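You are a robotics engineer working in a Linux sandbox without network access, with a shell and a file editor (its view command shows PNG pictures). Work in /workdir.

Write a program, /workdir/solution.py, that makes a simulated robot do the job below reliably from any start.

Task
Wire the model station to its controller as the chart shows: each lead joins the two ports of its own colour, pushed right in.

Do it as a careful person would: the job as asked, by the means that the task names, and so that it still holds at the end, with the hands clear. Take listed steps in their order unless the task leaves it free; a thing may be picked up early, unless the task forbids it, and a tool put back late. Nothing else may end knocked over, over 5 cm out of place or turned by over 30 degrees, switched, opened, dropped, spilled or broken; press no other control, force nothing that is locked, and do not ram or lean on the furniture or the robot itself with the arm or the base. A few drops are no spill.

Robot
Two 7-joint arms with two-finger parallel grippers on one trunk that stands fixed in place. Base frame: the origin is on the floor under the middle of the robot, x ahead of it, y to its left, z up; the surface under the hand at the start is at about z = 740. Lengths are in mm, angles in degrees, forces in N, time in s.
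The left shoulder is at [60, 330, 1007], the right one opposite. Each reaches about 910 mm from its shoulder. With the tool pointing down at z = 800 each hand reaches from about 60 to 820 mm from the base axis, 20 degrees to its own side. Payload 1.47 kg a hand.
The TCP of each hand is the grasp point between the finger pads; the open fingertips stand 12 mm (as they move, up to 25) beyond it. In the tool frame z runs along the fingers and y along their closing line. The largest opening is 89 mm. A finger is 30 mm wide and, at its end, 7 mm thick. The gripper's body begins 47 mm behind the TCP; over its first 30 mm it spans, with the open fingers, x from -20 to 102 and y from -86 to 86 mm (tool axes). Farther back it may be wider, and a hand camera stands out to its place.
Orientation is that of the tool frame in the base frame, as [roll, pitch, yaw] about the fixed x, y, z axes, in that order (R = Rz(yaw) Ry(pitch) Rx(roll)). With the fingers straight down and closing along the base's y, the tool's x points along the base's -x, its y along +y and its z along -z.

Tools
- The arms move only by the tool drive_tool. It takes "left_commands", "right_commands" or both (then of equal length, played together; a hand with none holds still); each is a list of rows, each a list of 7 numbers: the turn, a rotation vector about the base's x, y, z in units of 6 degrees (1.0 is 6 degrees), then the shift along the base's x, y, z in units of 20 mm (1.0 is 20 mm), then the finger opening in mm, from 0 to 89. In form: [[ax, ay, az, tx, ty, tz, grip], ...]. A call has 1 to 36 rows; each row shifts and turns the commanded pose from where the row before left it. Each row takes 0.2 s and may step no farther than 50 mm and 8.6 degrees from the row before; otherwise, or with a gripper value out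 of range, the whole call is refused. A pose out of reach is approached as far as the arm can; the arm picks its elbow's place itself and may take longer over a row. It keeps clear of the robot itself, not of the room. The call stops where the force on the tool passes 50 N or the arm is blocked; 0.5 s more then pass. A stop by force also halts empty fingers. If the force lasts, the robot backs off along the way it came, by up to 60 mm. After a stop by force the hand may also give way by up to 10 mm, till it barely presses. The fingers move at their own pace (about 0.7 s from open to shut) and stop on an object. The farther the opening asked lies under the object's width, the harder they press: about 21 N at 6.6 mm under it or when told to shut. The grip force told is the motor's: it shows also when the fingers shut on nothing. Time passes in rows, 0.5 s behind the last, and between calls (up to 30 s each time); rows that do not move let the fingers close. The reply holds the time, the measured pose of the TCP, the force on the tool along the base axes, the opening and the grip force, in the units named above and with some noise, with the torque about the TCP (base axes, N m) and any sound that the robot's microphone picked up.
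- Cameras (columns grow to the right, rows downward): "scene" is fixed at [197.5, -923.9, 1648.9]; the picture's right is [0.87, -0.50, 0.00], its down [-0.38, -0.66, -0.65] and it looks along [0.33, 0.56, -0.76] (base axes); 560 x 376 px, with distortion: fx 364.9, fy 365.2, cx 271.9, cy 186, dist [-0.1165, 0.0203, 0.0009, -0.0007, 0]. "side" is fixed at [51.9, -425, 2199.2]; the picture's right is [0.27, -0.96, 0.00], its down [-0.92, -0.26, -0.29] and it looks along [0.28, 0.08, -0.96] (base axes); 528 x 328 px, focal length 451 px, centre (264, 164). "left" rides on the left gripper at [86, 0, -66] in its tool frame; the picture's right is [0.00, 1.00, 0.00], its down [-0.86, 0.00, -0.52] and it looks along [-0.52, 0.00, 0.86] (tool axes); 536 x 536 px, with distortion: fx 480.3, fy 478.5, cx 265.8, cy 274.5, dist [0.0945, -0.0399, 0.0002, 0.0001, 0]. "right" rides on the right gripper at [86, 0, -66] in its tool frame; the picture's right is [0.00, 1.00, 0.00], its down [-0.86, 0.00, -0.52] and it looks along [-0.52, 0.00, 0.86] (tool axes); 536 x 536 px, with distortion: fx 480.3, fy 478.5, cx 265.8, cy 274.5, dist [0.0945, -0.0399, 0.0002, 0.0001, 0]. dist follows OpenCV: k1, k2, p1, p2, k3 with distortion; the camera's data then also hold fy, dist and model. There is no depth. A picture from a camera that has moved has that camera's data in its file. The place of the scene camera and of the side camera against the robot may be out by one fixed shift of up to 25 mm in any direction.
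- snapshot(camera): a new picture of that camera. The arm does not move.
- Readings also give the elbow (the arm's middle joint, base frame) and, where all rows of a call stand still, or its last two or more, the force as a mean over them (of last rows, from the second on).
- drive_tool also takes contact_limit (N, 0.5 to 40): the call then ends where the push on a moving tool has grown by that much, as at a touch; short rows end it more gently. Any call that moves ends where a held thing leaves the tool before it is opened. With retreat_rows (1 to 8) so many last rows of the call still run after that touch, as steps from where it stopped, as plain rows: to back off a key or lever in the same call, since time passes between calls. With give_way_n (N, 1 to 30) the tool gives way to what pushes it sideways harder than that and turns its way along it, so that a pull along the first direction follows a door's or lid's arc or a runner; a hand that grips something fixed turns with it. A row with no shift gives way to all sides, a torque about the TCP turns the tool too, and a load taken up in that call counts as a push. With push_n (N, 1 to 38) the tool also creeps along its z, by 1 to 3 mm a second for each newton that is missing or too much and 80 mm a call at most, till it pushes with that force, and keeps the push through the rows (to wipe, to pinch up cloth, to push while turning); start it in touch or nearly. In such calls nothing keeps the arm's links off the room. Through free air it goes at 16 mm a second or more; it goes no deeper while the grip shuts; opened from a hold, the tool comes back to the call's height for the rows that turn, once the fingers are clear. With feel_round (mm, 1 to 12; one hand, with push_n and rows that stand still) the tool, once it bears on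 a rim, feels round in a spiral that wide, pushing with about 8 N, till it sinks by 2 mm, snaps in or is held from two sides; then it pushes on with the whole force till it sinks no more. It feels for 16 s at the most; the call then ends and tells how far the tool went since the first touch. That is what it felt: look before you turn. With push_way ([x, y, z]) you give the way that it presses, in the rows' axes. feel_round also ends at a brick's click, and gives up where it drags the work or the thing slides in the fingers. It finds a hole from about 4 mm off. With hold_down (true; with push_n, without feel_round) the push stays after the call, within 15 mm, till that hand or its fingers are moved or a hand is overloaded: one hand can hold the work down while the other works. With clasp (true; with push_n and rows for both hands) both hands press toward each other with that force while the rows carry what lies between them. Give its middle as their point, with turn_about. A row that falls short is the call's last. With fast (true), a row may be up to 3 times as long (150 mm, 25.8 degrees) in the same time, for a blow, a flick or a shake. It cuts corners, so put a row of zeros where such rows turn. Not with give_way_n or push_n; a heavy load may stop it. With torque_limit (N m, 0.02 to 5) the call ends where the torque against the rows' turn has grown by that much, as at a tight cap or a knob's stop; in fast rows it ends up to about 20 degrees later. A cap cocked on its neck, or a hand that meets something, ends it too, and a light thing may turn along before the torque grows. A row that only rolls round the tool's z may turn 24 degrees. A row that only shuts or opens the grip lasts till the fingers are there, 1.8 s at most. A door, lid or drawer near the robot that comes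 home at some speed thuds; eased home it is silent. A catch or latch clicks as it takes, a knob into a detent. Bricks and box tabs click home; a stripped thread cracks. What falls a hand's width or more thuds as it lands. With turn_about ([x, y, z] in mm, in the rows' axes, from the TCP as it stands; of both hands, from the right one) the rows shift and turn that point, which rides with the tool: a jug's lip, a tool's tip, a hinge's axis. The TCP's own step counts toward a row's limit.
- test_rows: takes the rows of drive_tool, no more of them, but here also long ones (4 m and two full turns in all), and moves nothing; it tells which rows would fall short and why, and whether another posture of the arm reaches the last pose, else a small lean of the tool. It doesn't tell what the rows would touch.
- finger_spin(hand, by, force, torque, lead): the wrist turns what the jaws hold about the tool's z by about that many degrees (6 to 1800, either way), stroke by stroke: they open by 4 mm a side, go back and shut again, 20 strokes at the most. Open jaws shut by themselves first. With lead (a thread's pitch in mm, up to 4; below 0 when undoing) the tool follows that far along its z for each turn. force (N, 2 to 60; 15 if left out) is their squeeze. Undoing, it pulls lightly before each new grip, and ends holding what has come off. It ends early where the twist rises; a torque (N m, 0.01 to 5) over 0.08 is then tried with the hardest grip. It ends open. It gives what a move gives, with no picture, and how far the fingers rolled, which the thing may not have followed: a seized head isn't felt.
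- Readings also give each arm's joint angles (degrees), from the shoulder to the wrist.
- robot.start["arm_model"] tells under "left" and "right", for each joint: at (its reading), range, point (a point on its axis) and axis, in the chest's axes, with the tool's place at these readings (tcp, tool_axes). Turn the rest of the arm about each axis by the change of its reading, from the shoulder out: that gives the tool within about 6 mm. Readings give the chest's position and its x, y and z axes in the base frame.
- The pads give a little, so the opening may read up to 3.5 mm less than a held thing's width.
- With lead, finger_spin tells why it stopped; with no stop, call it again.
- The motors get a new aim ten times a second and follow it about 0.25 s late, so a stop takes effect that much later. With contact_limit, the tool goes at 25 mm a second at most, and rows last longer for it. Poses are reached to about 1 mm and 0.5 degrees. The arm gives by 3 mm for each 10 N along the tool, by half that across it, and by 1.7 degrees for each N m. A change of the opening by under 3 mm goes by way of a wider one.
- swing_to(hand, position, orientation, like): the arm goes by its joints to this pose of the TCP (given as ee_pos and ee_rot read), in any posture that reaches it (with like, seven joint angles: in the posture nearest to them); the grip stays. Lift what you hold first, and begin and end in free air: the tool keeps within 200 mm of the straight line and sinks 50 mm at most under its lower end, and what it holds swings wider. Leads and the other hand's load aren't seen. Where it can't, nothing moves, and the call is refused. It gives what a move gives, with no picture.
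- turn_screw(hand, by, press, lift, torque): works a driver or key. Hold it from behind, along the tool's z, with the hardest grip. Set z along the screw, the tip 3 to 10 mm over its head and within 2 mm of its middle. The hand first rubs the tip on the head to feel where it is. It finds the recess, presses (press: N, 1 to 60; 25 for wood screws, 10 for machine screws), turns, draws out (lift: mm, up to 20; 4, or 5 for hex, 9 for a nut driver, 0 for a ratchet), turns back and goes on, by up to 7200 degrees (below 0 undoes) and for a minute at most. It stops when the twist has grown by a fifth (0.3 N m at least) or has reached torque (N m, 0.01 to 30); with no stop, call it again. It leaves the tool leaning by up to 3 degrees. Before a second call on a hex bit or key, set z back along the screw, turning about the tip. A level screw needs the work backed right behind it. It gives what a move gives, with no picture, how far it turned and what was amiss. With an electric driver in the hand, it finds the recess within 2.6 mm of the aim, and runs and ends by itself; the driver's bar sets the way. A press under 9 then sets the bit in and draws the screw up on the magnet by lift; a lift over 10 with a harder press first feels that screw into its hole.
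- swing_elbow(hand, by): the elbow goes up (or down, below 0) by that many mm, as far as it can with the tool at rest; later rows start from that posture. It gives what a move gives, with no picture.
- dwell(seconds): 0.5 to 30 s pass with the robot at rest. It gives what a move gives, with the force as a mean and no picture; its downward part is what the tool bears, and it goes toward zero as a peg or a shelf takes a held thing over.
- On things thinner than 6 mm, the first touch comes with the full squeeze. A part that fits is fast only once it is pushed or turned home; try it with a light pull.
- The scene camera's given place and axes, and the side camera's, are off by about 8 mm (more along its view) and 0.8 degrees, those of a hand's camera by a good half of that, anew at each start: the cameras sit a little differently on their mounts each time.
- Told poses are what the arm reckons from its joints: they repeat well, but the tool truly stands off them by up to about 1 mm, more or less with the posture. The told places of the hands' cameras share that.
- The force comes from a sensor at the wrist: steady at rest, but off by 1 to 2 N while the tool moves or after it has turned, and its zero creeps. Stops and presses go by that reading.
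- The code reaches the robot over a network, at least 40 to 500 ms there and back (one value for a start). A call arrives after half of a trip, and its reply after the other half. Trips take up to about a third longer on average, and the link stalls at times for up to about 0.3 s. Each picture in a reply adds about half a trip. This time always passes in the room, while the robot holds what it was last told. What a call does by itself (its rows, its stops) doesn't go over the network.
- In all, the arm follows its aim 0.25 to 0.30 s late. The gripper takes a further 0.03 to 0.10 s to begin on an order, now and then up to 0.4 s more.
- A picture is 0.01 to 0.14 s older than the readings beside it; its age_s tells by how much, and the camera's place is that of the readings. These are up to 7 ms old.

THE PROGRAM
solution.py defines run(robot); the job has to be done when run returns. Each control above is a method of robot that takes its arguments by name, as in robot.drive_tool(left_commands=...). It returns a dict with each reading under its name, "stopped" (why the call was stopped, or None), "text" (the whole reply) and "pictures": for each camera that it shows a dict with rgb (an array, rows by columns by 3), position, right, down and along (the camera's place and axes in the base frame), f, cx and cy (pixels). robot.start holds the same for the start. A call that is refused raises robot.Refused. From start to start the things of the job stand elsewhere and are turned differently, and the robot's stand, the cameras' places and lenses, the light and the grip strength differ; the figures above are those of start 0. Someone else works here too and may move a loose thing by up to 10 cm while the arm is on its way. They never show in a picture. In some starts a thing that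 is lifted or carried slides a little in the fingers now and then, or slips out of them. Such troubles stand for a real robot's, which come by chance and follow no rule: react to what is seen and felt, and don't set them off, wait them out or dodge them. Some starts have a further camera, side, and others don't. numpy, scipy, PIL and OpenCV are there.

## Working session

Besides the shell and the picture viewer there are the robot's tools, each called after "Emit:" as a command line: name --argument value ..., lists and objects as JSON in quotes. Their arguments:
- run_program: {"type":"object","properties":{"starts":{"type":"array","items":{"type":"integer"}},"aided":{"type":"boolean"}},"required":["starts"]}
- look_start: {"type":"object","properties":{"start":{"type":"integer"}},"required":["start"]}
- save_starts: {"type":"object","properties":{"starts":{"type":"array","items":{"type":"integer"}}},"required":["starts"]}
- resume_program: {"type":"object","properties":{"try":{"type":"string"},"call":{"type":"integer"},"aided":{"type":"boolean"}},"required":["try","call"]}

Start 0 reads:
clock: 0.0
left_ee_pos: [384.0, 75.3, 1059.3]
left_ee_rot: [180.0, 0.0, 180.0]
left_ft_force: [0.0, 0.0, 0.0]
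left_ft_torque: [0.0, 0.0, 0.0]
left_width: 88.8
left_gripper_force: 0.1
left_joint angles: [39.8, -13.0, -1.5, 115.5, -0.3, 77.5, -141.5]
left_elbow: [49.0, 341.0, 1303.9]
right_ee_pos: [420.8, -193.2, 1054.9]
right_ee_rot: [-179.9, 0.2, 179.9]
right_ft_force: [0.0, 0.0, 0.0]
right_ft_torque: [0.0, 0.0, 0.0]
right_width: 88.8
right_gripper_force: 0.0
right_joint angles: [81.6, -30.2, -47.7, 120.0, -22.3, 82.0, -138.6]
right_elbow: [80.9, -451.1, 1278.1]
chest position: [-0.1, 0.1, 1006.8]
chest axes: [[1.0, 0.0004, 0.0], [-0.0004, 1.0, 0.0], [0.0, 0.0, 1.0]]
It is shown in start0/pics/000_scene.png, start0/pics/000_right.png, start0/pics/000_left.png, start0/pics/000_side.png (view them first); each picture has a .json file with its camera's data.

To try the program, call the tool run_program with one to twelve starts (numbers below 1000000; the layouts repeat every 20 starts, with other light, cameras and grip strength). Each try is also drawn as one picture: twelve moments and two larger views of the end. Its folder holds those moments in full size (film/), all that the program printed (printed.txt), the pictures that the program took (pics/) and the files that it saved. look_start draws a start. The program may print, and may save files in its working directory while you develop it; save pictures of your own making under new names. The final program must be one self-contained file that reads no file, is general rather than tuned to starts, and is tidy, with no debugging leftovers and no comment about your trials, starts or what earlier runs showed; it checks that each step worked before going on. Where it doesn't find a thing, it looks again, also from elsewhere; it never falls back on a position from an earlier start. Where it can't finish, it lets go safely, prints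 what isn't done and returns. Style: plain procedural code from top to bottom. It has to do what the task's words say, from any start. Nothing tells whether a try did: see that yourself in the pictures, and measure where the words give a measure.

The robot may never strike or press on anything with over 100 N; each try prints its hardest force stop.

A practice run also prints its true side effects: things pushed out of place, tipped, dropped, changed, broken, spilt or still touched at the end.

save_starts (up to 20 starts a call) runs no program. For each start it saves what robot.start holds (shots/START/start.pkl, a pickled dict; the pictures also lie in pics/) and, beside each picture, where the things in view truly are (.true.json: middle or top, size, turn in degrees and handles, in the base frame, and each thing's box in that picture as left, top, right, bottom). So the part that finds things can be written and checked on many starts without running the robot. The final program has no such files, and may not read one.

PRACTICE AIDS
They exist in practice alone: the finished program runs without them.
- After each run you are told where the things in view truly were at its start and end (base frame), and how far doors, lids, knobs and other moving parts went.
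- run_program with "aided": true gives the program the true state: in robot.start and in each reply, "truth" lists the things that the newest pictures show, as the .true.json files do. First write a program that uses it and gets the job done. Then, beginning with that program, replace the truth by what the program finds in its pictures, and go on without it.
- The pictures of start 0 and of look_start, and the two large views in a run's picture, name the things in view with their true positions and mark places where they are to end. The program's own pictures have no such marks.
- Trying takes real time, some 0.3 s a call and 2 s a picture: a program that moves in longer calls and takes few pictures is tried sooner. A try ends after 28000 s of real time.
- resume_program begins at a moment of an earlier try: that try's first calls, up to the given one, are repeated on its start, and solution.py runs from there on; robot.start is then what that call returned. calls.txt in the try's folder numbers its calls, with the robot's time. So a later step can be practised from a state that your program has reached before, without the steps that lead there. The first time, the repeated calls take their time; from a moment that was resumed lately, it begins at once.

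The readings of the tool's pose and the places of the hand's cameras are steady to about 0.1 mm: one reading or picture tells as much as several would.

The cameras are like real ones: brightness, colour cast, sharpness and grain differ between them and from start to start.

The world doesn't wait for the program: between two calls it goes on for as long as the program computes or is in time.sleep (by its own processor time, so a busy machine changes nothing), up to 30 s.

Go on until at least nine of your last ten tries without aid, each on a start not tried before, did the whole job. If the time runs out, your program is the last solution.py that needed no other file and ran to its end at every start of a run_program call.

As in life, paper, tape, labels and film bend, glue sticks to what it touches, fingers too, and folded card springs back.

```bash
cd /workdir; ls -laR . | head -50; for f in start0/pics/*.json; do echo $f; cat $f; echo; done; nproc; free -g; python3 -c "import cv2, scipy, numpy, sys; print(cv2.__version__, scipy.__version__, numpy.__version__, sys.version)"
```

```text
.:
total 16
drwxr-xr-x  4 agent agent 4096 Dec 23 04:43 .
drwxr-xr-x 22 root  root  4096 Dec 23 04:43 ..
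drwxr-xr-x  2 agent agent 4096 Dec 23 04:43 pics
drwxr-xr-x  3 agent agent 4096 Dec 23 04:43 start0

./pics:
total 8
drwxr-xr-x 2 agent agent 4096 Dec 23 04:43 .
drwxr-xr-x 4 agent agent 4096 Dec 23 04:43 ..

./start0:
total 12
drwxr-xr-x 3 agent agent 4096 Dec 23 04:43 .
drwxr-xr-x 4 agent agent 4096 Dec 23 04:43 ..
drwxr-xr-x 2 agent agent 4096 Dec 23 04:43 pics

./start0/pics:
total 1304
drwxr-xr-x 2 agent agent   4096 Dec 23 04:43 .
drwxr-xr-x 3 agent agent   4096 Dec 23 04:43 ..
-rw-r--r-- 1 agent agent    272 Jan  1  1970 000_left.json
-rw-r--r-- 1 agent agent 288080 Jan  1  1970 000_left.png
-rw-r--r-- 1 agent agent    268 Jan  1  1970 000_right.json
-rw-r--r-- 1 agent agent 409728 Jan  1  1970 000_right.png
-rw-r--r-- 1 agent agent    275 Jan  1  1970 000_scene.json
-rw-r--r-- 1 agent agent 327864 Jan  1  1970 000_scene.png
-rw-r--r-- 1 agent agent    195 Jan  1  1970 000_side.json
-rw-r--r-- 1 agent agent 272486 Jan  1  1970 000_side.png
start0/pics/000_left.json
{"position": [298.2, 75.7, 1125.2], "right": [-0.0005, 1.0, -0.0004], "down": [0.8552, 0.0006, 0.5182], "along": [0.5182, -0.0001, -0.8552], "f": 480.3, "cx": 265.8, "cy": 274.5, "fy": 478.5, "dist": [0.0945, -0.0399, 0.0002, 0.0001, 0], "model": "radial", "age_s": 0.019}
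start0/pics/000_right.json
{"position": [333.7, -193.1, 1121.0], "right": [0.0031, 1.0, -0.0017], "down": [0.8543, -0.0017, 0.52], "along": [0.52, -0.003, -0.8543], "f": 480.3, "cx": 265.8, "cy": 274.5, "fy": 478.5, "dist": [0.0945, -0.0399, 0.0002, 0.0001, 0], "model": "radial", "age_s": 0.03}
start0/pics/000_scene.json
{"position": [197.5, -923.9, 1648.9], "right": [0.8664, -0.4994, 0.0], "down": [-0.379, -0.6575, -0.6513], "along": [0.3252, 0.5642, -0.7589], "f": 364.9, "cx": 271.9, "cy": 186.0, "fy": 365.2, "dist": [-0.1165, 0.0203, 0.0009, -0.0007, 0], "model": "radial", "age_s": 0.097}
start0/pics/000_side.json
{"position": [51.9, -425.0, 2199.2], "right": [0.274, -0.9617, 0.0], "down": [-0.9215, -0.2625, -0.2864], "along": [0.2754, 0.0785, -0.9581], "f": 450.6, "cx": 264.0, "cy": 164.0, "age_s": 0.064}
2
               total        used        free      shared  buff/cache   available
Mem:               3           0           3           0           0           3
Swap:              0           0           0
4.12.0 1.16.1 2.3.5 3.13.15 (main, Aug  5 2026, 12:25:43) [GCC 15.3.0]
```

View /workdir/start0/pics/000_scene.png

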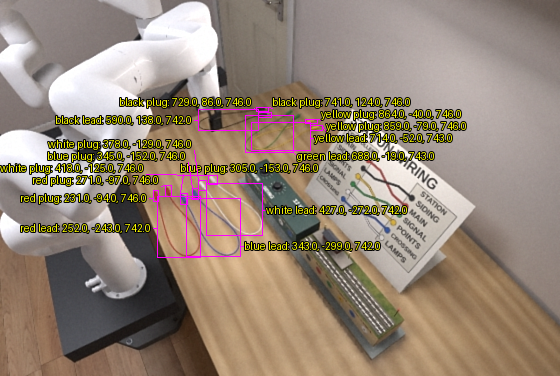

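View /workdir/start0/pics/000_right.png

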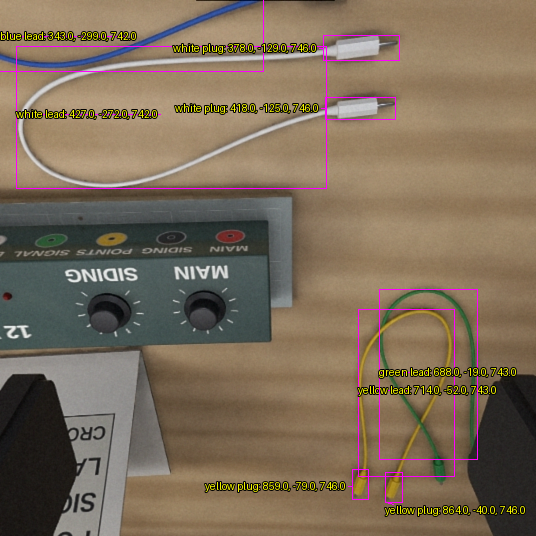

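View /workdir/start0/pics/000_left.png

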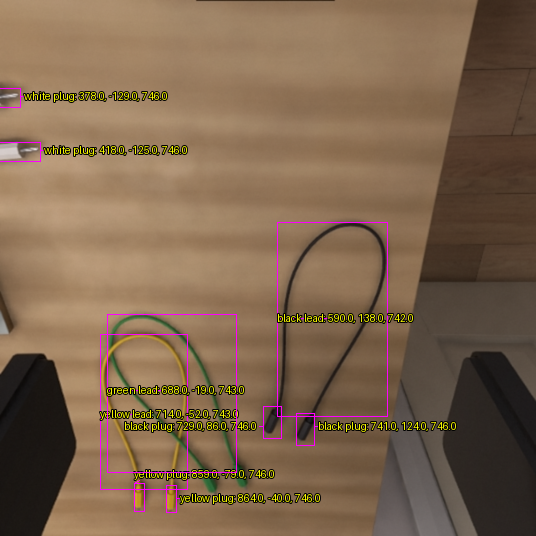

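View /workdir/start0/pics/000_side.png

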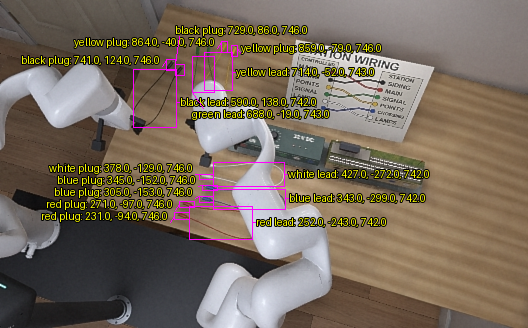

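Emit:
save_starts --starts '[0,1,2,3,4,5,6,7,8,9,10,11,12,13,14,15,16,17,18,19]'

```text
shots/0: start.pkl, pics/000_scene.true.json, pics/000_right.true.json, pics/000_left.true.json, pics/000_side.true.json
shots/1: start.pkl, pics/000_scene.true.json, pics/000_right.true.json, pics/000_left.true.json, pics/000_side.true.json
shots/2: start.pkl, pics/000_scene.true.json, pics/000_right.true.json, pics/000_left.true.json, pics/000_side.true.json
shots/3: start.pkl, pics/000_scene.true.json, pics/000_right.true.json, pics/000_left.true.json, pics/000_side.true.json
shots/4: start.pkl, pics/000_scene.true.json, pics/000_right.true.json, pics/000_left.true.json, pics/000_side.true.json
shots/5: start.pkl, pics/000_scene.true.json, pics/000_right.true.json, pics/000_left.true.json, pics/000_side.true.json
shots/6: start.pkl, pics/000_scene.true.json, pics/000_right.true.json, pics/000_left.true.json, pics/000_side.true.json
shots/7: start.pkl, pics/000_scene.true.json, pics/000_right.true.json, pics/000_left.true.json, pics/000_side.true.json
shots/8: start.pkl, pics/000_scene.true.json, pics/000_right.true.json, pics/000_left.true.json, pics/000_side.true.json
shots/9: start.pkl, pics/000_scene.true.json, pics/000_right.true.json, pics/000_left.true.json, pics/000_side.true.json
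shots/10: start.pkl, pics/000_scene.true.json, pics/000_right.true.json, pics/000_left.true.json, pics/000_side.true.json
shots/11: start.pkl, pics/000_scene.true.json, pics/000_right.true.json, pics/000_left.true.json, pics/000_side.true.json
shots/12: start.pkl, pics/000_scene.true.json, pics/000_right.true.json, pics/000_left.true.json, pics/000_side.true.json
shots/13: start.pkl, pics/000_scene.true.json, pics/000_right.true.json, pics/000_left.true.json, pics/000_side.true.json
shots/14: start.pkl, pics/000_scene.true.json, pics/000_right.true.json, pics/000_left.true.json, pics/000_side.true.json
shots/15: start.pkl, pics/000_scene.true.json, pics/000_right.true.json, pics/000_left.true.json, pics/000_side.true.json
shots/16: start.pkl, pics/000_scene.true.json, pics/000_right.true.json, pics/000_left.true.json, pics/000_side.true.json
shots/17: start.pkl, pics/000_scene.true.json, pics/000_right.true.json, pics/000_left.true.json, pics/000_side.true.json
shots/18: start.pkl, pics/000_scene.true.json, pics/000_right.true.json, pics/000_left.true.json, pics/000_side.true.json
shots/19: start.pkl, pics/000_scene.true.json, pics/000_right.true.json, pics/000_left.true.json, pics/000_side.true.json
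```

```bash
cd /workdir; ls shots/0 shots/0/pics; cat shots/0/pics/000_scene.true.json; echo; python3 -c "
import pickle
s=pickle.load(open('shots/0/start.pkl','rb'))
for k,v in s.items():
    if k=='pictures':
        for c,p in v.items(): print(c,{a:(b if a!='rgb' else b.shape) for a,b in p.items()})
    else: print(k,':',v)
"
```

```text
shots/0:
pics
start.pkl

shots/0/pics:
000_left.json
000_left.png
000_left.true.json
000_right.json
000_right.png
000_right.true.json
000_scene.json
000_scene.png
000_scene.true.json
000_side.json
000_side.png
000_side.true.json
{"time_s": 0.0, "things": [{"name": "yellow lead", "centre": [714.0, -52.0, 743.0], "corners": [[611.0, -67.0, 745.0], [836.0, -76.0, 746.0], [841.0, -37.0, 746.0], [617.0, -23.0, 742.0]], "top_z": 746.0, "box": [251, 122, 310, 150]}, {"name": "yellow plug", "centre": [864.0, -40.0, 746.0], "size": [12.0, 12.0, 51.0], "yaw": 82.0, "tilt": 90, "foot_top_z": [739.0, 753.0], "box": [305, 119, 317, 123]}, {"name": "yellow plug", "centre": [859.0, -79.0, 746.0], "size": [12.0, 12.0, 51.0], "yaw": 82.0, "tilt": 90, "foot_top_z": [739.0, 753.0], "box": [310, 125, 322, 130]}, {"name": "red lead", "centre": [252.0, -243.0, 742.0], "corners": [[229.0, -117.0, 746.0], [232.0, -345.0, 742.0], [277.0, -343.0, 742.0], [269.0, -121.0, 746.0]], "top_z": 746.0, "box": [157, 196, 200, 257]}, {"name": "red plug", "centre": [231.0, -94.0, 746.0], "size": [12.0, 12.0, 51.0], "yaw": 175.0, "tilt": 90, "foot_top_z": [739.0, 753.0], "box": [153, 190, 158, 201]}, {"name": "red plug", "centre": [271.0, -97.0, 746.0], "size": [12.0, 12.0, 51.0], "yaw": 175.0, "tilt": 90, "foot_top_z": [739.0, 753.0], "box": [165, 185, 171, 196]}, {"name": "blue lead", "centre": [343.0, -299.0, 742.0], "corners": [[306.0, -177.0, 746.0], [335.0, -403.0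, 742.0], [379.0, -396.0, 742.0], [345.0, -175.0, 746.0]], "top_z": 746.0, "box": [186, 198, 240, 256]}, {"name": "blue plug", "centre": [305.0, -153.0, 746.0], "size": [12.0, 12.0, 51.0], "yaw": -179.0, "tilt": 90, "foot_top_z": [739.0, 753.0], "box": [180, 193, 187, 204]}, {"name": "blue plug", "centre": [345.0, -152.0, 746.0], "size": [12.0, 12.0, 51.0], "yaw": -179.0, "tilt": 90, "foot_top_z": [739.0, 753.0], "box": [192, 188, 198, 199]}, {"name": "white lead", "centre": [427.0, -272.0, 742.0], "corners": [[381.0, -152.0, 746.0], [428.0, -375.0, 742.0], [471.0, -365.0, 742.0], [421.0, -148.0, 746.0]], "top_z": 746.0, "box": [206, 183, 262, 235]}, {"name": "white plug", "centre": [378.0, -129.0, 746.0], "size": [12.0, 12.0, 51.0], "yaw": -174.0, "tilt": 90, "foot_top_z": [739.0, 753.0], "box": [198, 180, 206, 190]}, {"name": "white plug", "centre": [418.0, -125.0, 746.0], "size": [12.0, 12.0, 51.0], "yaw": -174.0, "tilt": 90, "foot_top_z": [739.0, 753.0], "box": [208, 175, 217, 184]}, {"name": "black lead", "centre": [590.0, 138.0, 742.0], "corners": [[488.0, 136.0, 742.0], [706.0, 93.0, 746.0], [718.0, 131.0, 746.0], [499.0, 182.0, 742.0]], "top_z": 746.0, "box": [198, 109, 258, 130]}, {"name": "black plug", "centre": [741.0, 124.0, 746.0], "size": [12.0, 12.0, 51.0], "yaw": 72.0, "tilt": 90, "foot_top_z": [739.0, 753.0], "box": [256, 107, 268, 111]}, {"name": "black plug", "centre": [729.0, 86.0, 746.0], "size": [12.0, 12.0, 51.0], "yaw": 72.0, "tilt": 90, "foot_top_z": [739.0, 753.0], "box": [258, 112, 271, 117]}, {"name": "green lead", "centre": [688.0, -19.0, 743.0], "corners": [[587.0, -29.0, 742.0], [602.0, -74.0, 742.0], [810.0, 5.0, 746.0], [800.0, 43.0, 746.0]], "top_z": 746.0, "box": [245, 115, 293, 152]}]}
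stopped : None
text : clock: 0.0
left_ee_pos: [384.0, 75.3, 1059.3]
left_ee_rot: [180.0, 0.0, 180.0]
left_ft_force: [0.0, 0.0, 0.0]
left_ft_torque: [0.0, 0.0, 0.0]
left_width: 88.8
left_gripper_force: 0.1
left_joint angles: [39.8, -13.0, -1.5, 115.5, -0.3, 77.5, -141.5]
left_elbow: [49.0, 341.0, 1303.9]
right_ee_pos: [420.8, -193.2, 1054.9]
right_ee_rot: [-179.9, 0.2, 179.9]
right_ft_force: [0.0, 0.0, 0.0]
right_ft_torque: [0.0, 0.0, 0.0]
right_width: 88.8
right_gripper_force: 0.0
right_joint angles: [81.6, -30.2, -47.7, 120.0, -22.3, 82.0, -138.6]
right_elbow: [80.9, -451.1, 1278.1]
chest position: [-0.1, 0.1, 1006.8]
chest axes: [[1.0, 0.0004, 0.0], [-0.0004, 1.0, 0.0], [0.0, 0.0, 1.0]]
clock : 0.0
left_ee_pos : [384.0, 75.3, 1059.3]
left_ee_rot : [180.0, 0.0, 180.0]
left_ft_force : [0.0, 0.0, 0.0]
left_ft_torque : [0.0, 0.0, 0.0]
left_width : 88.8
left_gripper_force : 0.1
left_joint angles : [39.8, -13.0, -1.5, 115.5, -0.3, 77.5, -141.5]
left_elbow : [49.0, 341.0, 1303.9]
right_ee_pos : [420.8, -193.2, 1054.9]
right_ee_rot : [-179.9, 0.2, 179.9]
right_ft_force : [0.0, 0.0, 0.0]
right_ft_torque : [0.0, 0.0, 0.0]
right_width : 88.8
right_gripper_force : 0.0
right_joint angles : [81.6, -30.2, -47.7, 120.0, -22.3, 82.0, -138.6]
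right_elbow : [80.9, -451.1, 1278.1]
chest position : [-0.1, 0.1, 1006.8]
chest axes : [[1.0, 0.0004, 0.0], [-0.0004, 1.0, 0.0], [0.0, 0.0, 1.0]]
scene {'position': array([ 197.5, -923.9, 1648.9]), 'right': array([ 0.8664, -0.4994,  0.    ]), 'down': array([-0.379 , -0.6575, -0.6513]), 'along': array([ 0.3252,  0.5642, -0.7589]), 'f': 364.9, 'cx': 271.9, 'cy': 186.0, 'fy': 365.2, 'dist': array([-0.1165,  0.0203,  0.0009, -0.0007,  0.    ]), 'model': 'radial', 'age_s': 0.097, 'rgb': (376, 560, 3)}
right {'position': array([ 333.7, -193.1, 1121. ]), 'right': array([ 0.0031,  1.    , -0.0017]), 'down': array([ 0.8543, -0.0017,  0.52  ]), 'along': array([ 0.52  , -0.003 , -0.8543]), 'f': 480.3, 'cx': 265.8, 'cy': 274.5, 'fy': 478.5, 'dist': array([ 0.0945, -0.0399,  0.0002,  0.0001,  0.    ]), 'model': 'radial', 'age_s': 0.03, 'rgb': (536, 536, 3)}
left {'position': array([ 298.2,   75.7, 1125.2]), 'right': array([-5.e-04,  1.e+00, -4.e-04]), 'down': array([8.552e-01, 6.000e-04, 5.182e-01]), 'along': array([ 5.182e-01, -1.000e-04, -8.552e-01]), 'f': 480.3, 'cx': 265.8, 'cy': 274.5, 'fy': 478.5, 'dist': array([ 0.0945, -0.0399,  0.0002,  0.0001,  0.    ]), 'model': 'radial', 'age_s': 0.019, 'rgb': (536, 536, 3)}
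side {'position': array([  51.9, -425. , 2199.2]), 'right': array([ 0.274 , -0.9617,  0.    ]), 'down': array([-0.9215, -0.2625, -0.2864]), 'along': array([ 0.2754,  0.0785, -0.9581]), 'f': 450.6, 'cx': 264.0, 'cy': 164.0, 'age_s': 0.064, 'rgb': (328, 528, 3)}
arm_model : {'left': {'at': [39.84, -13.02, -1.47, 115.5, -0.34, 77.49, -141.5], 'range': [[-175.0, 175.0], [-116.0, 118.0], [-175.0, 175.0], [-3.0, 181.0], [-175.0, 175.0], [-95.0, 178.0], [-175.0, 175.0]], 'point': [[60.0, 330.0, 0.0], [60.0, 330.0, 0.0], [9.3, 372.3, 285.5], [49.4, 340.6, 297.3], [324.6, 122.4, 298.9], [324.6, 122.4, 298.9], [384.1, 75.1, 202.0]], 'axis': [[0.0, 0.0, -1.0], [0.6407, 0.7678, 0.0], [0.173, -0.1443, -0.9743], [0.6213, 0.7836, -0.0058], [-0.7643, 0.6075, 0.2162], [0.6223, 0.7828, 0.0], [-0.0004, 0.0003, 1.0]], 'slides': [False, False, False, False, False, False, False], 'tcp': [384.2, 75.0, 52.2], 'tool_axes': [[-1.0, -0.0003, -0.0004], [-0.0003, 1.0, -0.0003], [0.0004, -0.0003, -1.0]]}, 'right': {'at': [81.58, -30.23, -47.72, 119.97, -22.27, 82.02, -138.55], 'range': [[-175.0, 175.0], [-116.0, 118.0], [-175.0, 175.0], [-3.0, 181.0], [-175.0, 175.0], [-95.0, 178.0], [-175.0, 175.0]], 'point': [[60.0, -330.0, 0.0], [60.0, -330.0, 0.0], [38.4, -475.9, 253.2], [81.3, -451.4, 270.9], [363.0, -243.1, 294.7], [363.0, -243.1, 294.7], [420.4, -193.2, 197.8]], 'axis': [[0.0, 0.0, 1.0], [-0.9892, 0.1464, 0.0], [-0.0737, -0.498, 0.864], [-0.5719, 0.7309, 0.3725], [0.7446, 0.6531, -0.1382], [-0.6597, 0.7515, -0.0032], [0.0026, -0.0019, -1.0]], 'slides': [False, False, False, False, False, False, False], 'tcp': [420.8, -193.4, 48.0], 'tool_axes': [[-1.0, 0.0029, -0.0026], [0.0029, 1.0, -0.0019], [0.0026, -0.0019, -1.0]]}}
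```

```bash
cd /workdir; mkdir -p v; python3 -c "
from PIL import Image, ImageDraw
import pickle, numpy as np
for cam in ['scene','side']:
  for g in range(0,20,10):
    ims=[]
    for i in range(g,g+10):
        s=pickle.load(open(f'shots/{i}/start.pkl','rb'))
        im=Image.fromarray(s['pictures'][cam]['rgb']); ImageDraw.Draw(im).text((5,5),str(i),fill=(255,255,0)); ims.append(im)
    W,H=600,420
    M=Image.new('RGB',(W*3,H*4))
    for k,im in enumerate(ims): M.paste(im,((k%3)*W,(k//3)*H))
    M.save(f'v/m_{cam}_{g}.png')
for i in range(20):
    s=pickle.load(open(f'shots/{i}/start.pkl','rb'))
    print(i,[(c,p['rgb'].shape[:2],p['f']) for c,p in s['pictures'].items()], s['left_ee_pos'], s['right_ee_pos'], s['chest position'])
"
```

```text
0 [('scene', (376, 560), 364.9), ('right', (536, 536), 480.3), ('left', (536, 536), 480.3), ('side', (328, 528), 450.6)] [384.0, 75.3, 1059.3] [420.8, -193.2, 1054.9] [-0.1, 0.1, 1006.8]
1 [('scene', (376, 560), 328.5), ('right', (536, 536), 480.3), ('left', (536, 536), 480.3), ('side', (328, 528), 343.9)] [359.5, 292.5, 1099.7] [459.6, -58.3, 1018.8] [-0.1, -0.1, 1007.1]
2 [('scene', (376, 560), 461.9), ('right', (536, 536), 480.3), ('left', (536, 536), 480.3), ('side', (328, 528), 296.9)] [397.7, 353.8, 1099.5] [460.9, -40.8, 1107.7] [-0.1, -0.0, 1007.0]
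3 [('scene', (376, 560), 411.9), ('right', (536, 536), 480.3), ('left', (536, 536), 480.3), ('side', (328, 528), 317.4)] [389.8, 250.0, 1113.7] [449.2, -112.2, 1010.2] [0.0, 0.1, 1007.0]
4 [('scene', (376, 560), 464.0), ('right', (536, 536), 480.3), ('left', (536, 536), 480.3), ('side', (328, 528), 279.1)] [352.1, 171.1, 1102.9] [376.1, -109.1, 1098.2] [-0.0, 0.0, 1007.0]
5 [('scene', (376, 560), 464.0), ('right', (536, 536), 480.3), ('left', (536, 536), 480.3), ('side', (328, 528), 298.1)] [395.5, 240.6, 1060.9] [444.4, -129.0, 1023.8] [-0.0, -0.0, 1007.0]
6 [('scene', (376, 560), 450.0), ('right', (536, 536), 480.3), ('left', (536, 536), 480.3), ('side', (328, 528), 296.6)] [371.5, 276.8, 1103.0] [453.3, -91.6, 1022.6] [-0.1, -0.1, 1007.1]
7 [('scene', (376, 560), 410.0), ('right', (536, 536), 480.3), ('left', (536, 536), 480.3), ('side', (328, 528), 287.2)] [442.3, 235.0, 1041.8] [361.4, -150.9, 1083.5] [0.1, -0.2, 1007.0]
8 [('scene', (376, 560), 464.0), ('right', (536, 536), 480.3), ('left', (536, 536), 480.3), ('side', (328, 528), 382.5)] [429.2, 174.0, 1047.5] [405.0, -224.2, 1092.8] [0.0, -0.1, 1006.9]
9 [('scene', (376, 560), 433.9), ('right', (536, 536), 480.3), ('left', (536, 536), 480.3), ('side', (328, 528), 450.6)] [408.5, 216.9, 1057.4] [448.2, -118.2, 1014.8] [0.1, -0.1, 1007.2]
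10 [('scene', (376, 560), 433.1), ('right', (536, 536), 480.3), ('left', (536, 536), 480.3), ('side', (328, 528), 259.3)] [448.6, 244.9, 1022.4] [374.4, -114.9, 1099.5] [-0.2, 0.1, 1007.0]
11 [('scene', (376, 560), 366.9), ('right', (536, 536), 480.3), ('left', (536, 536), 480.3), ('side', (328, 528), 450.6)] [377.0, 268.1, 1068.7] [385.1, -72.6, 1101.4] [0.1, -0.0, 1006.8]
12 [('scene', (376, 560), 395.4), ('right', (536, 536), 480.3), ('left', (536, 536), 480.3), ('side', (328, 528), 307.0)] [455.2, 249.8, 1061.1] [441.5, -139.2, 1062.1] [-0.1, 0.1, 1006.9]
13 [('scene', (376, 560), 410.4), ('right', (536, 536), 480.3), ('left', (536, 536), 480.3), ('side', (328, 528), 450.6)] [490.1, 404.1, 1008.3] [390.2, -36.6, 1090.7] [0.2, 0.2, 1007.0]
14 [('scene', (376, 560), 464.0), ('right', (536, 536), 480.3), ('left', (536, 536), 480.3), ('side', (328, 528), 307.1)] [439.8, 303.1, 1038.5] [448.7, -113.4, 1020.1] [-0.0, -0.0, 1007.1]
15 [('scene', (376, 560), 413.5), ('right', (536, 536), 480.3), ('left', (536, 536), 480.3), ('side', (328, 528), 274.9)] [376.1, 269.0, 1097.1] [388.4, -50.1, 1078.6] [0.1, -0.1, 1007.0]
16 [('scene', (376, 560), 432.7), ('right', (536, 536), 480.3), ('left', (536, 536), 480.3), ('side', (328, 528), 450.6)] [375.8, 270.0, 1108.2] [390.8, -25.9, 1091.3] [-0.1, -0.0, 1007.0]
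17 [('scene', (376, 560), 464.0), ('right', (536, 536), 480.3), ('left', (536, 536), 480.3), ('side', (328, 528), 338.1)] [384.7, 257.9, 1055.1] [458.0, -65.4, 1028.9] [-0.0, 0.0, 1007.0]
18 [('scene', (376, 560), 464.0), ('right', (536, 536), 480.3), ('left', (536, 536), 480.3), ('side', (328, 528), 352.4)] [490.8, 327.1, 1030.4] [381.9, -86.5, 1077.8] [-0.0, -0.1, 1007.1]
19 [('scene', (376, 560), 456.1), ('right', (536, 536), 480.3), ('left', (536, 536), 480.3), ('side', (328, 528), 312.7)] [421.8, 440.5, 1055.4] [463.1, -2.5, 1087.9] [-0.1, 0.0, 1007.0]
```

View /workdir/v/m_scene_0.png

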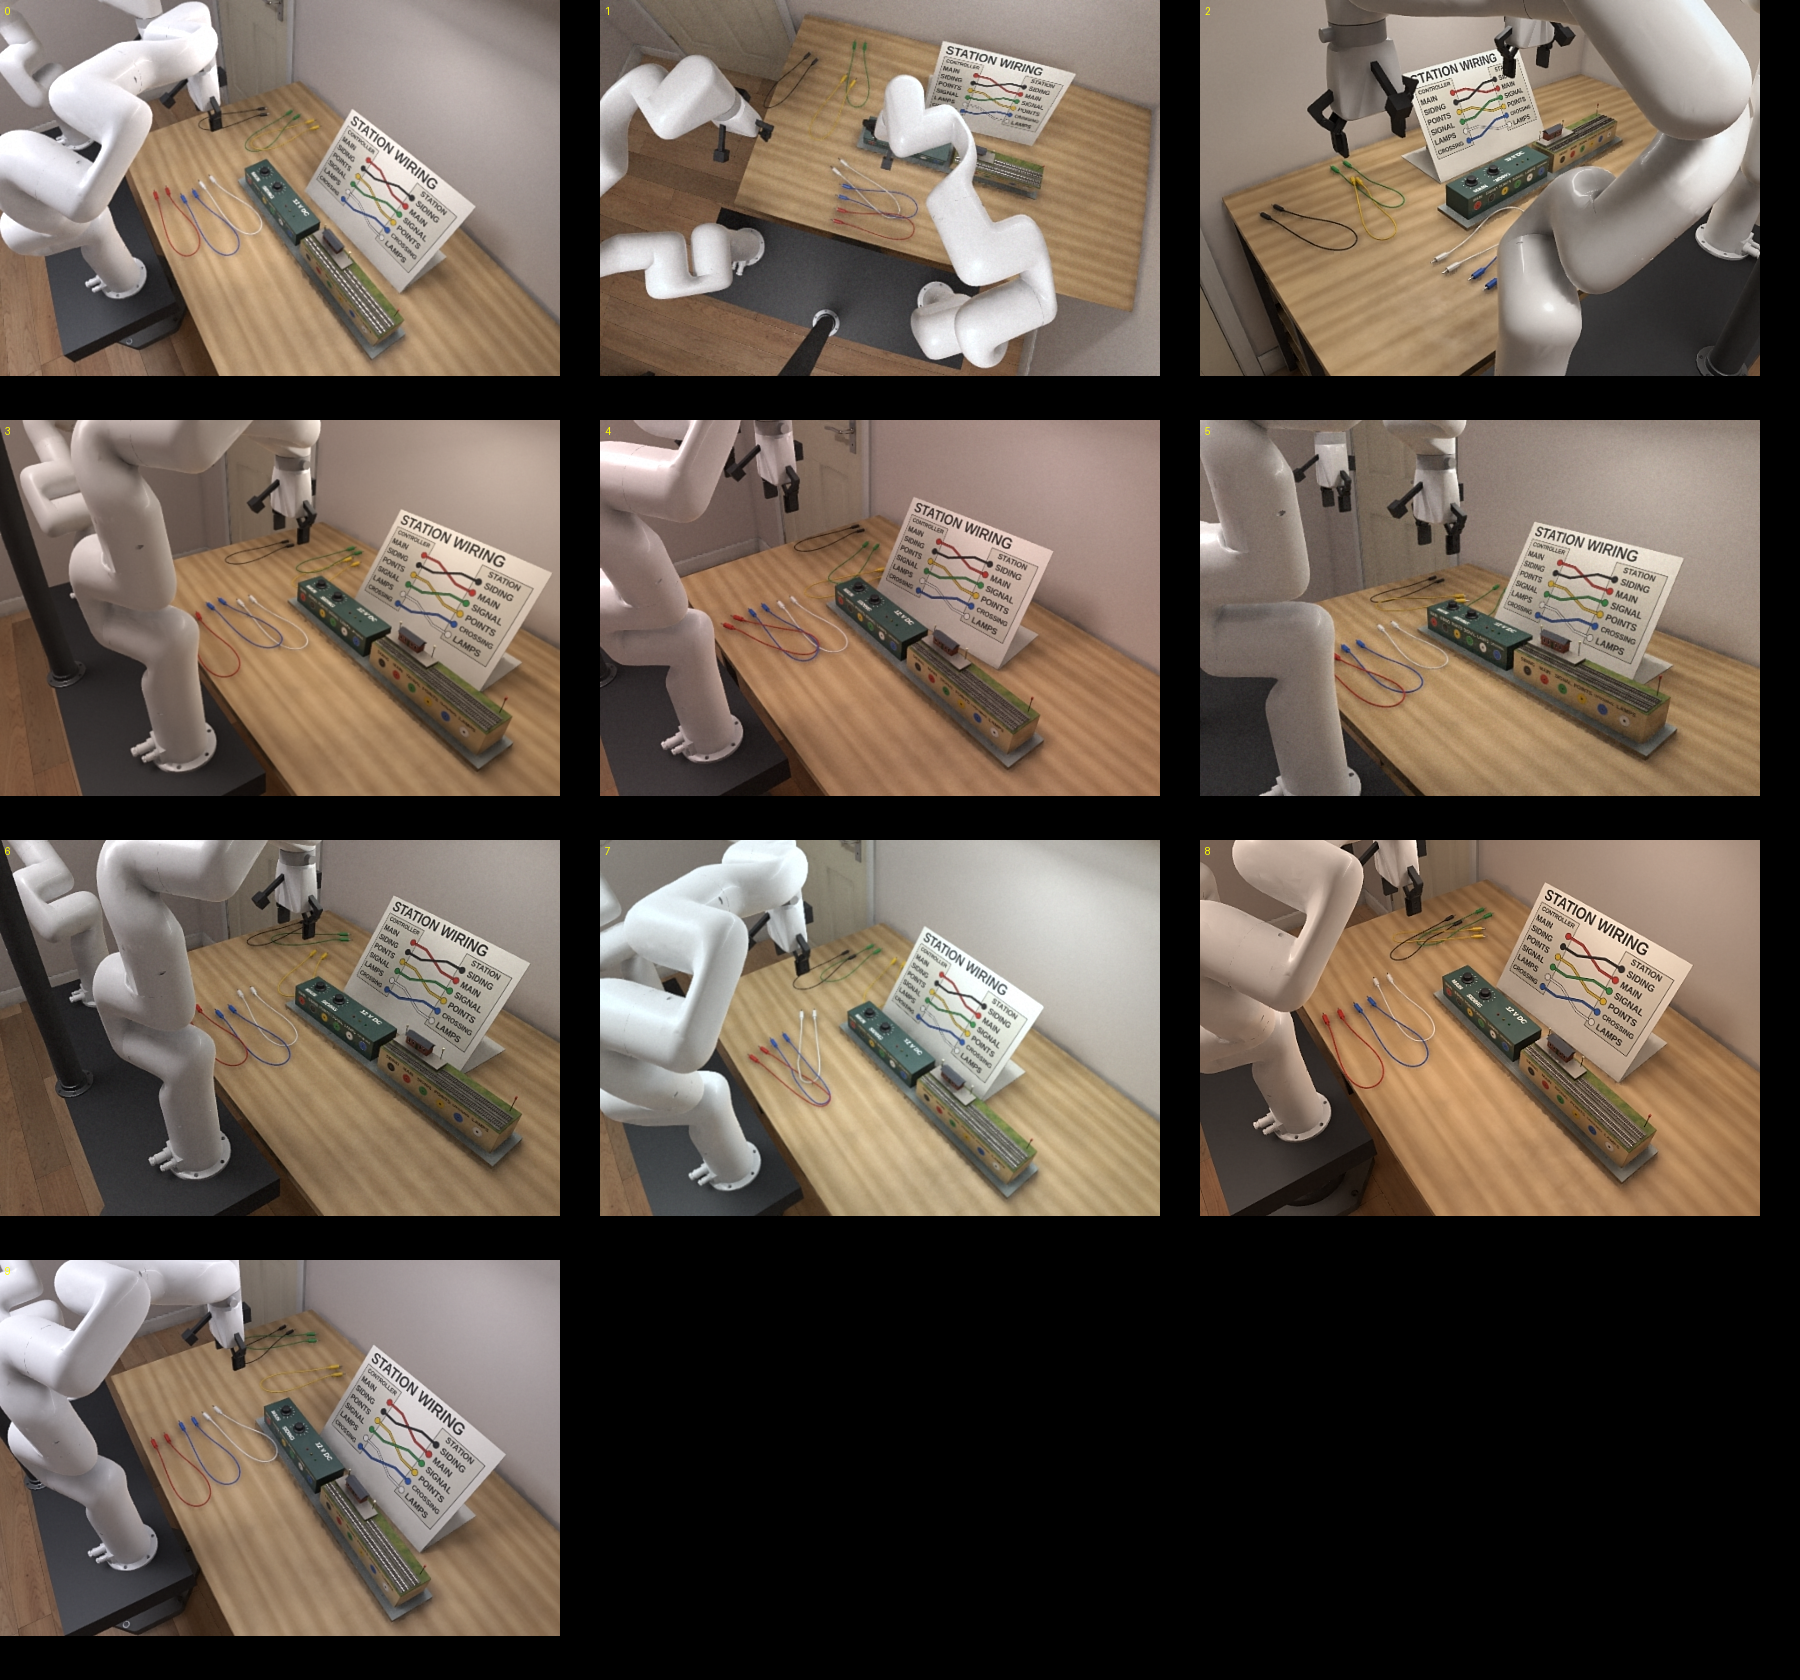

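View /workdir/v/m_scene_10.png

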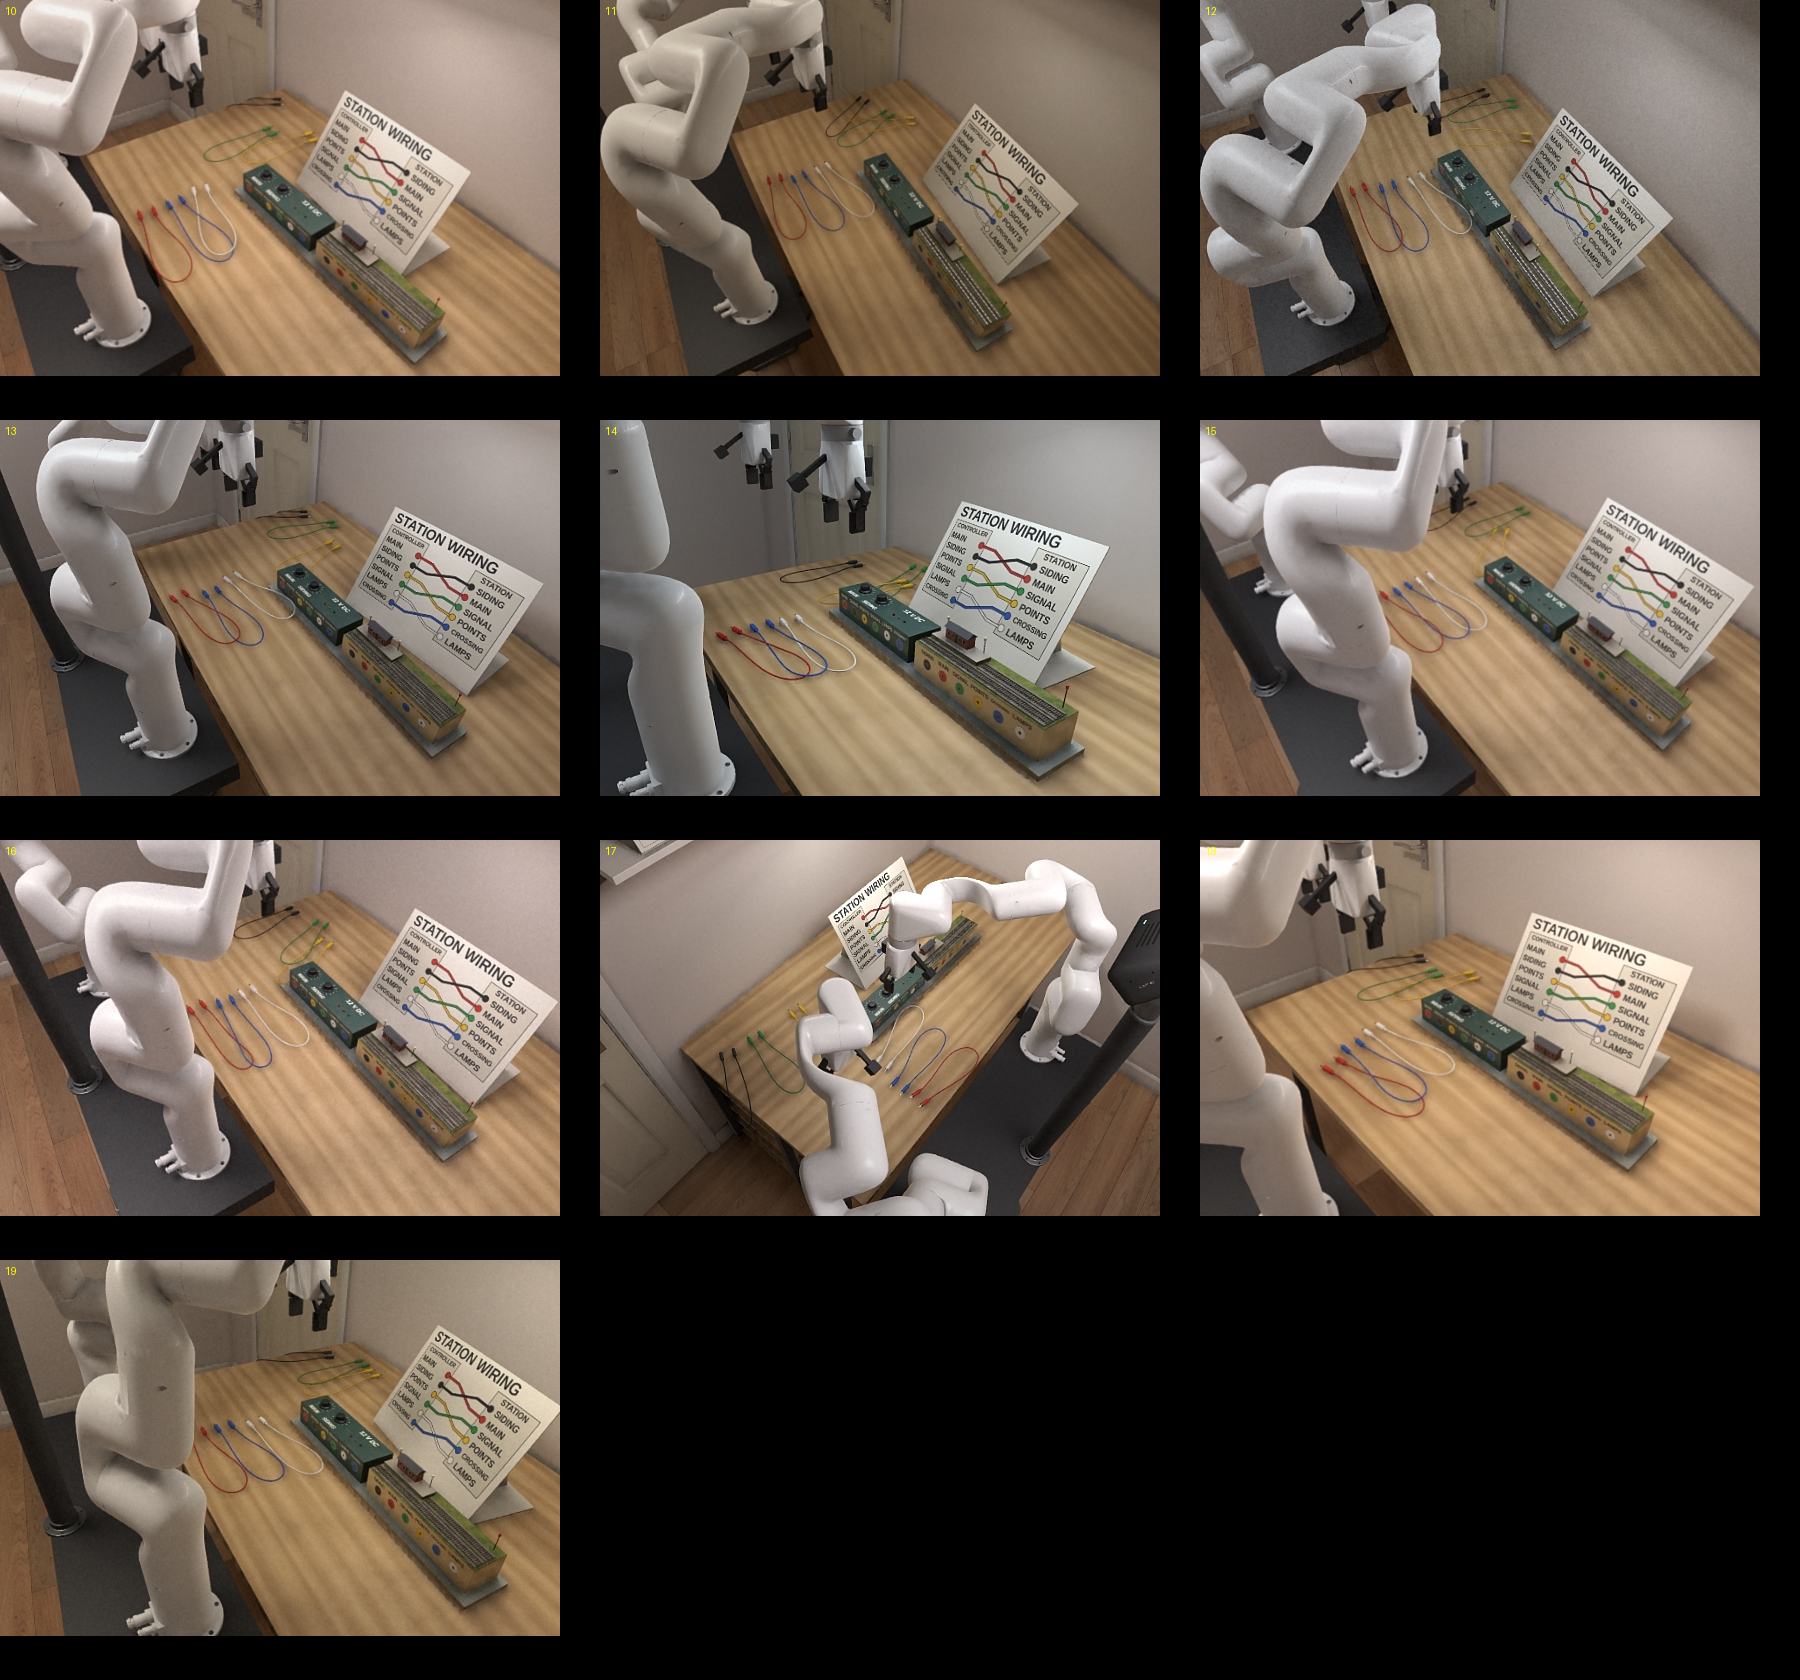

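```bash
cd /workdir; cat > truth.py <<'E'
import json,glob
def things(i):
    out=[]
    for f in glob.glob(f'shots/{i}/pics/*.true.json'):
        for t in json.load(open(f))['things']:
            if not any(o['name']==t['name'] and o['centre']==t['centre'] for o in out): out.append(t)
    return out
E
python3 -c "
from truth import *
names=set()
for i in range(20):
    T=things(i)
    names|={t['name'] for t in T}
    print(i,' | '.join(f\"{t['name'][:3]} {t['centre'][0]:.0f},{t['centre'][1]:.0f},{t['centre'][2]:.0f} y{t['yaw']:.0f}\" for t in sorted(T,key=lambda t:t['name']) if 'plug' in t['name']))
print(names)
"
python3 -c "
from PIL import Image, ImageDraw
import pickle, numpy as np
ims=[]
for i in range(0,12):
    s=pickle.load(open(f'shots/{i}/start.pkl','rb'))
    im=Image.fromarray(s['pictures']['right']['rgb']); ImageDraw.Draw(im).text((5,5),str(i),fill=(255,255,0)); ims.append(im)
W,H=540,540
M=Image.new('RGB',(W*4,H*3))
for k,im in enumerate(ims): M.paste(im,((k%4)*W,(k//4)*H))
M.save(f'v/m_right.png')
"
```

```text
0 bla 741,124,746 y72 | bla 729,86,746 y72 | blu 305,-153,746 y-179 | blu 345,-152,746 y-179 | red 231,-94,746 y175 | red 271,-97,746 y175 | whi 378,-129,746 y-174 | whi 418,-125,746 y-174 | yel 864,-40,746 y82 | yel 859,-79,746 y82
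1 bla 800,350,746 y64 | bla 783,314,746 y64 | blu 309,65,746 y177 | blu 349,63,746 y177 | red 225,58,746 y179 | red 265,57,746 y179 | whi 392,113,746 y154 | whi 428,95,746 y154 | yel 743,187,746 y72 | yel 731,149,746 y73
2 bla 820,460,746 y109 | bla 833,423,746 y109 | blu 305,178,746 y-175 | blu 345,181,746 y-175 | gre 911,230,746 y94 | gre 915,190,746 y95 | whi 393,211,746 y-180 | whi 433,211,746 y180 | yel 823,217,748 y95 | yel 812,205,746 y86
3 bla 733,328,746 y85 | bla 730,288,746 y85 | blu 308,79,746 y-174 | blu 348,84,746 y-174 | red 220,56,746 y172 | red 260,51,746 y172 | whi 388,47,746 y178 | whi 428,46,746 y178 | yel 834,91,746 y90 | yel 834,51,746 y90
4 bla 842,282,746 y84 | bla 838,242,746 y84 | blu 308,13,746 y-180 | blu 348,14,746 y-180 | red 230,-5,746 y-154 | red 266,13,746 y-154 | whi 389,-1,746 y178 | whi 429,-2,746 y178 | yel 734,-18,746 y74 | yel 723,-57,746 y74
5 bla 770,356,746 y94 | bla 773,317,746 y94 | blu 305,76,746 y177 | blu 345,75,746 y177 | gre 873,149,746 y110 | red 268,56,746 y-176 | whi 429,120,746 y171 | whi 468,115,746 y171 | yel 734,163,746 y56 | yel 712,130,746 y56
6 bla 834,383,746 y87 | bla 833,344,746 y87 | blu 304,48,746 y179 | blu 343,48,746 y180 | gre 890,218,746 y54 | red 267,103,746 y177 | whi 399,99,746 y169 | whi 438,92,746 y169 | yel 718,172,746 y114 | yel 735,136,746 y115
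7 bla 735,223,746 y96 | bla 739,184,746 y96 | blu 310,-38,746 y178 | blu 350,-39,746 y178 | red 236,-59,746 y-165 | red 274,-48,746 y-165 | whi 434,18,746 y150 | whi 469,-1,746 y150 | yel 845,76,746 y115 | yel 862,40,746 y115
8 bla 727,123,746 y99 | bla 734,84,746 y99 | blu 303,-94,746 y-178 | blu 342,-92,746 y-178 | red 216,-85,746 y173 | red 256,-89,746 y173 | whi 387,-30,746 y171 | whi 426,-36,746 y171 | yel 763,19,746 y60 | yel 744,-15,746 y60
9 bla 818,263,746 y102 | bla 827,225,746 y102 | blu 311,-23,746 y179 | blu 351,-23,746 y180 | red 217,-45,746 y180 | red 257,-45,746 y180 | whi 390,-22,746 y-168 | whi 429,-13,746 y-168 | yel 852,-23,746 y71 | yel 839,-61,746 y71
10 bla 904,257,746 y-125 | bla 879,224,746 y52 | blu 306,-50,746 y178 | blu 346,-51,746 y178 | red 223,-43,746 y170 | red 262,-49,746 y170 | whi 391,-36,746 y161 | whi 429,-48,746 y162 | yel 849,3,746 y78 | yel 841,-36,746 y78
11 bla 718,328,746 y119 | bla 738,293,746 y119 | blu 311,27,746 y179 | blu 351,27,746 y180 | red 236,60,746 y169 | red 275,53,746 y169 | whi 398,24,746 y-176 | whi 437,28,746 y-176 | yel 833,112,746 y65 | yel 816,76,746 y65
12 bla 820,266,746 y89 | bla 819,226,746 y89 | blu 305,-30,746 y176 | blu 345,-32,746 y176 | red 218,-1,746 y-179 | red 258,0,746 y-179 | whi 398,-46,746 y-172 | whi 437,-40,746 y-172 | yel 845,-27,746 y55 | yel 822,-60,746 y55
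13 bla 848,372,746 y-117 | bla 829,336,746 y61 | blu 308,72,746 y-178 | blu 348,74,746 y-178 | red 217,96,746 y-167 | red 256,106,746 y-167 | whi 394,107,746 y-169 | whi 433,114,746 y-169 | yel 801,133,746 y97 | yel 806,93,746 y97
14 bla 750,345,746 y83 | bla 746,305,746 y83 | blu 311,78,746 y180 | blu 351,77,746 y179 | red 233,78,746 y-166 | red 272,87,746 y-166 | whi 381,66,746 y176 | whi 421,64,746 y176 | yel 779,123,746 y79 | yel 772,83,746 y80
15 bla 777,386,746 y94 | bla 780,346,746 y94 | blu 304,89,746 y-177 | blu 344,92,746 y-177 | gre 895,215,746 y84 | red 267,98,746 y-177 | whi 378,89,746 y178 | whi 418,88,746 y178 | yel 733,161,746 y123 | yel 755,128,746 y123
16 bla 761,384,746 y91 | bla 762,344,746 y91 | blu 305,63,746 y171 | blu 344,57,746 y171 | red 225,82,746 y-177 | red 264,85,746 y-177 | whi 379,64,746 y-179 | whi 419,65,746 y-179 | yel 731,157,746 y108 | yel 743,119,746 y108
17 bla 844,357,746 y-118 | bla 824,321,746 y61 | blu 311,78,746 y179 | blu 351,78,746 y180 | red 238,77,746 y166 | red 276,68,746 y166 | whi 400,45,746 y-175 | whi 440,49,746 y-175 | yel 785,91,746 y78 | yel 777,52,746 y78
18 bla 808,305,746 y-118 | bla 788,268,746 y61 | blu 361,28,746 y179 | blu 401,28,746 y180 | red 289,-13,746 y-170 | red 328,-5,746 y-169 | whi 439,48,746 y-176 | whi 478,50,746 y-176 | yel 849,106,746 y69 | yel 835,69,746 y69
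19 bla 834,465,746 y-111 | bla 818,427,746 y68 | blu 310,183,746 y-179 | blu 350,184,746 y-179 | red 232,188,746 y177 | red 272,186,746 y177 | whi 395,161,746 y-176 | whi 434,164,746 y-176 | yel 877,284,746 y87 | yel 875,244,746 y87
{'black plug', 'black lead', 'green lead', 'blue plug', 'red plug', 'blue lead', 'red lead', 'yellow lead', 'green plug', 'yellow plug', 'white plug', 'white lead'}
```

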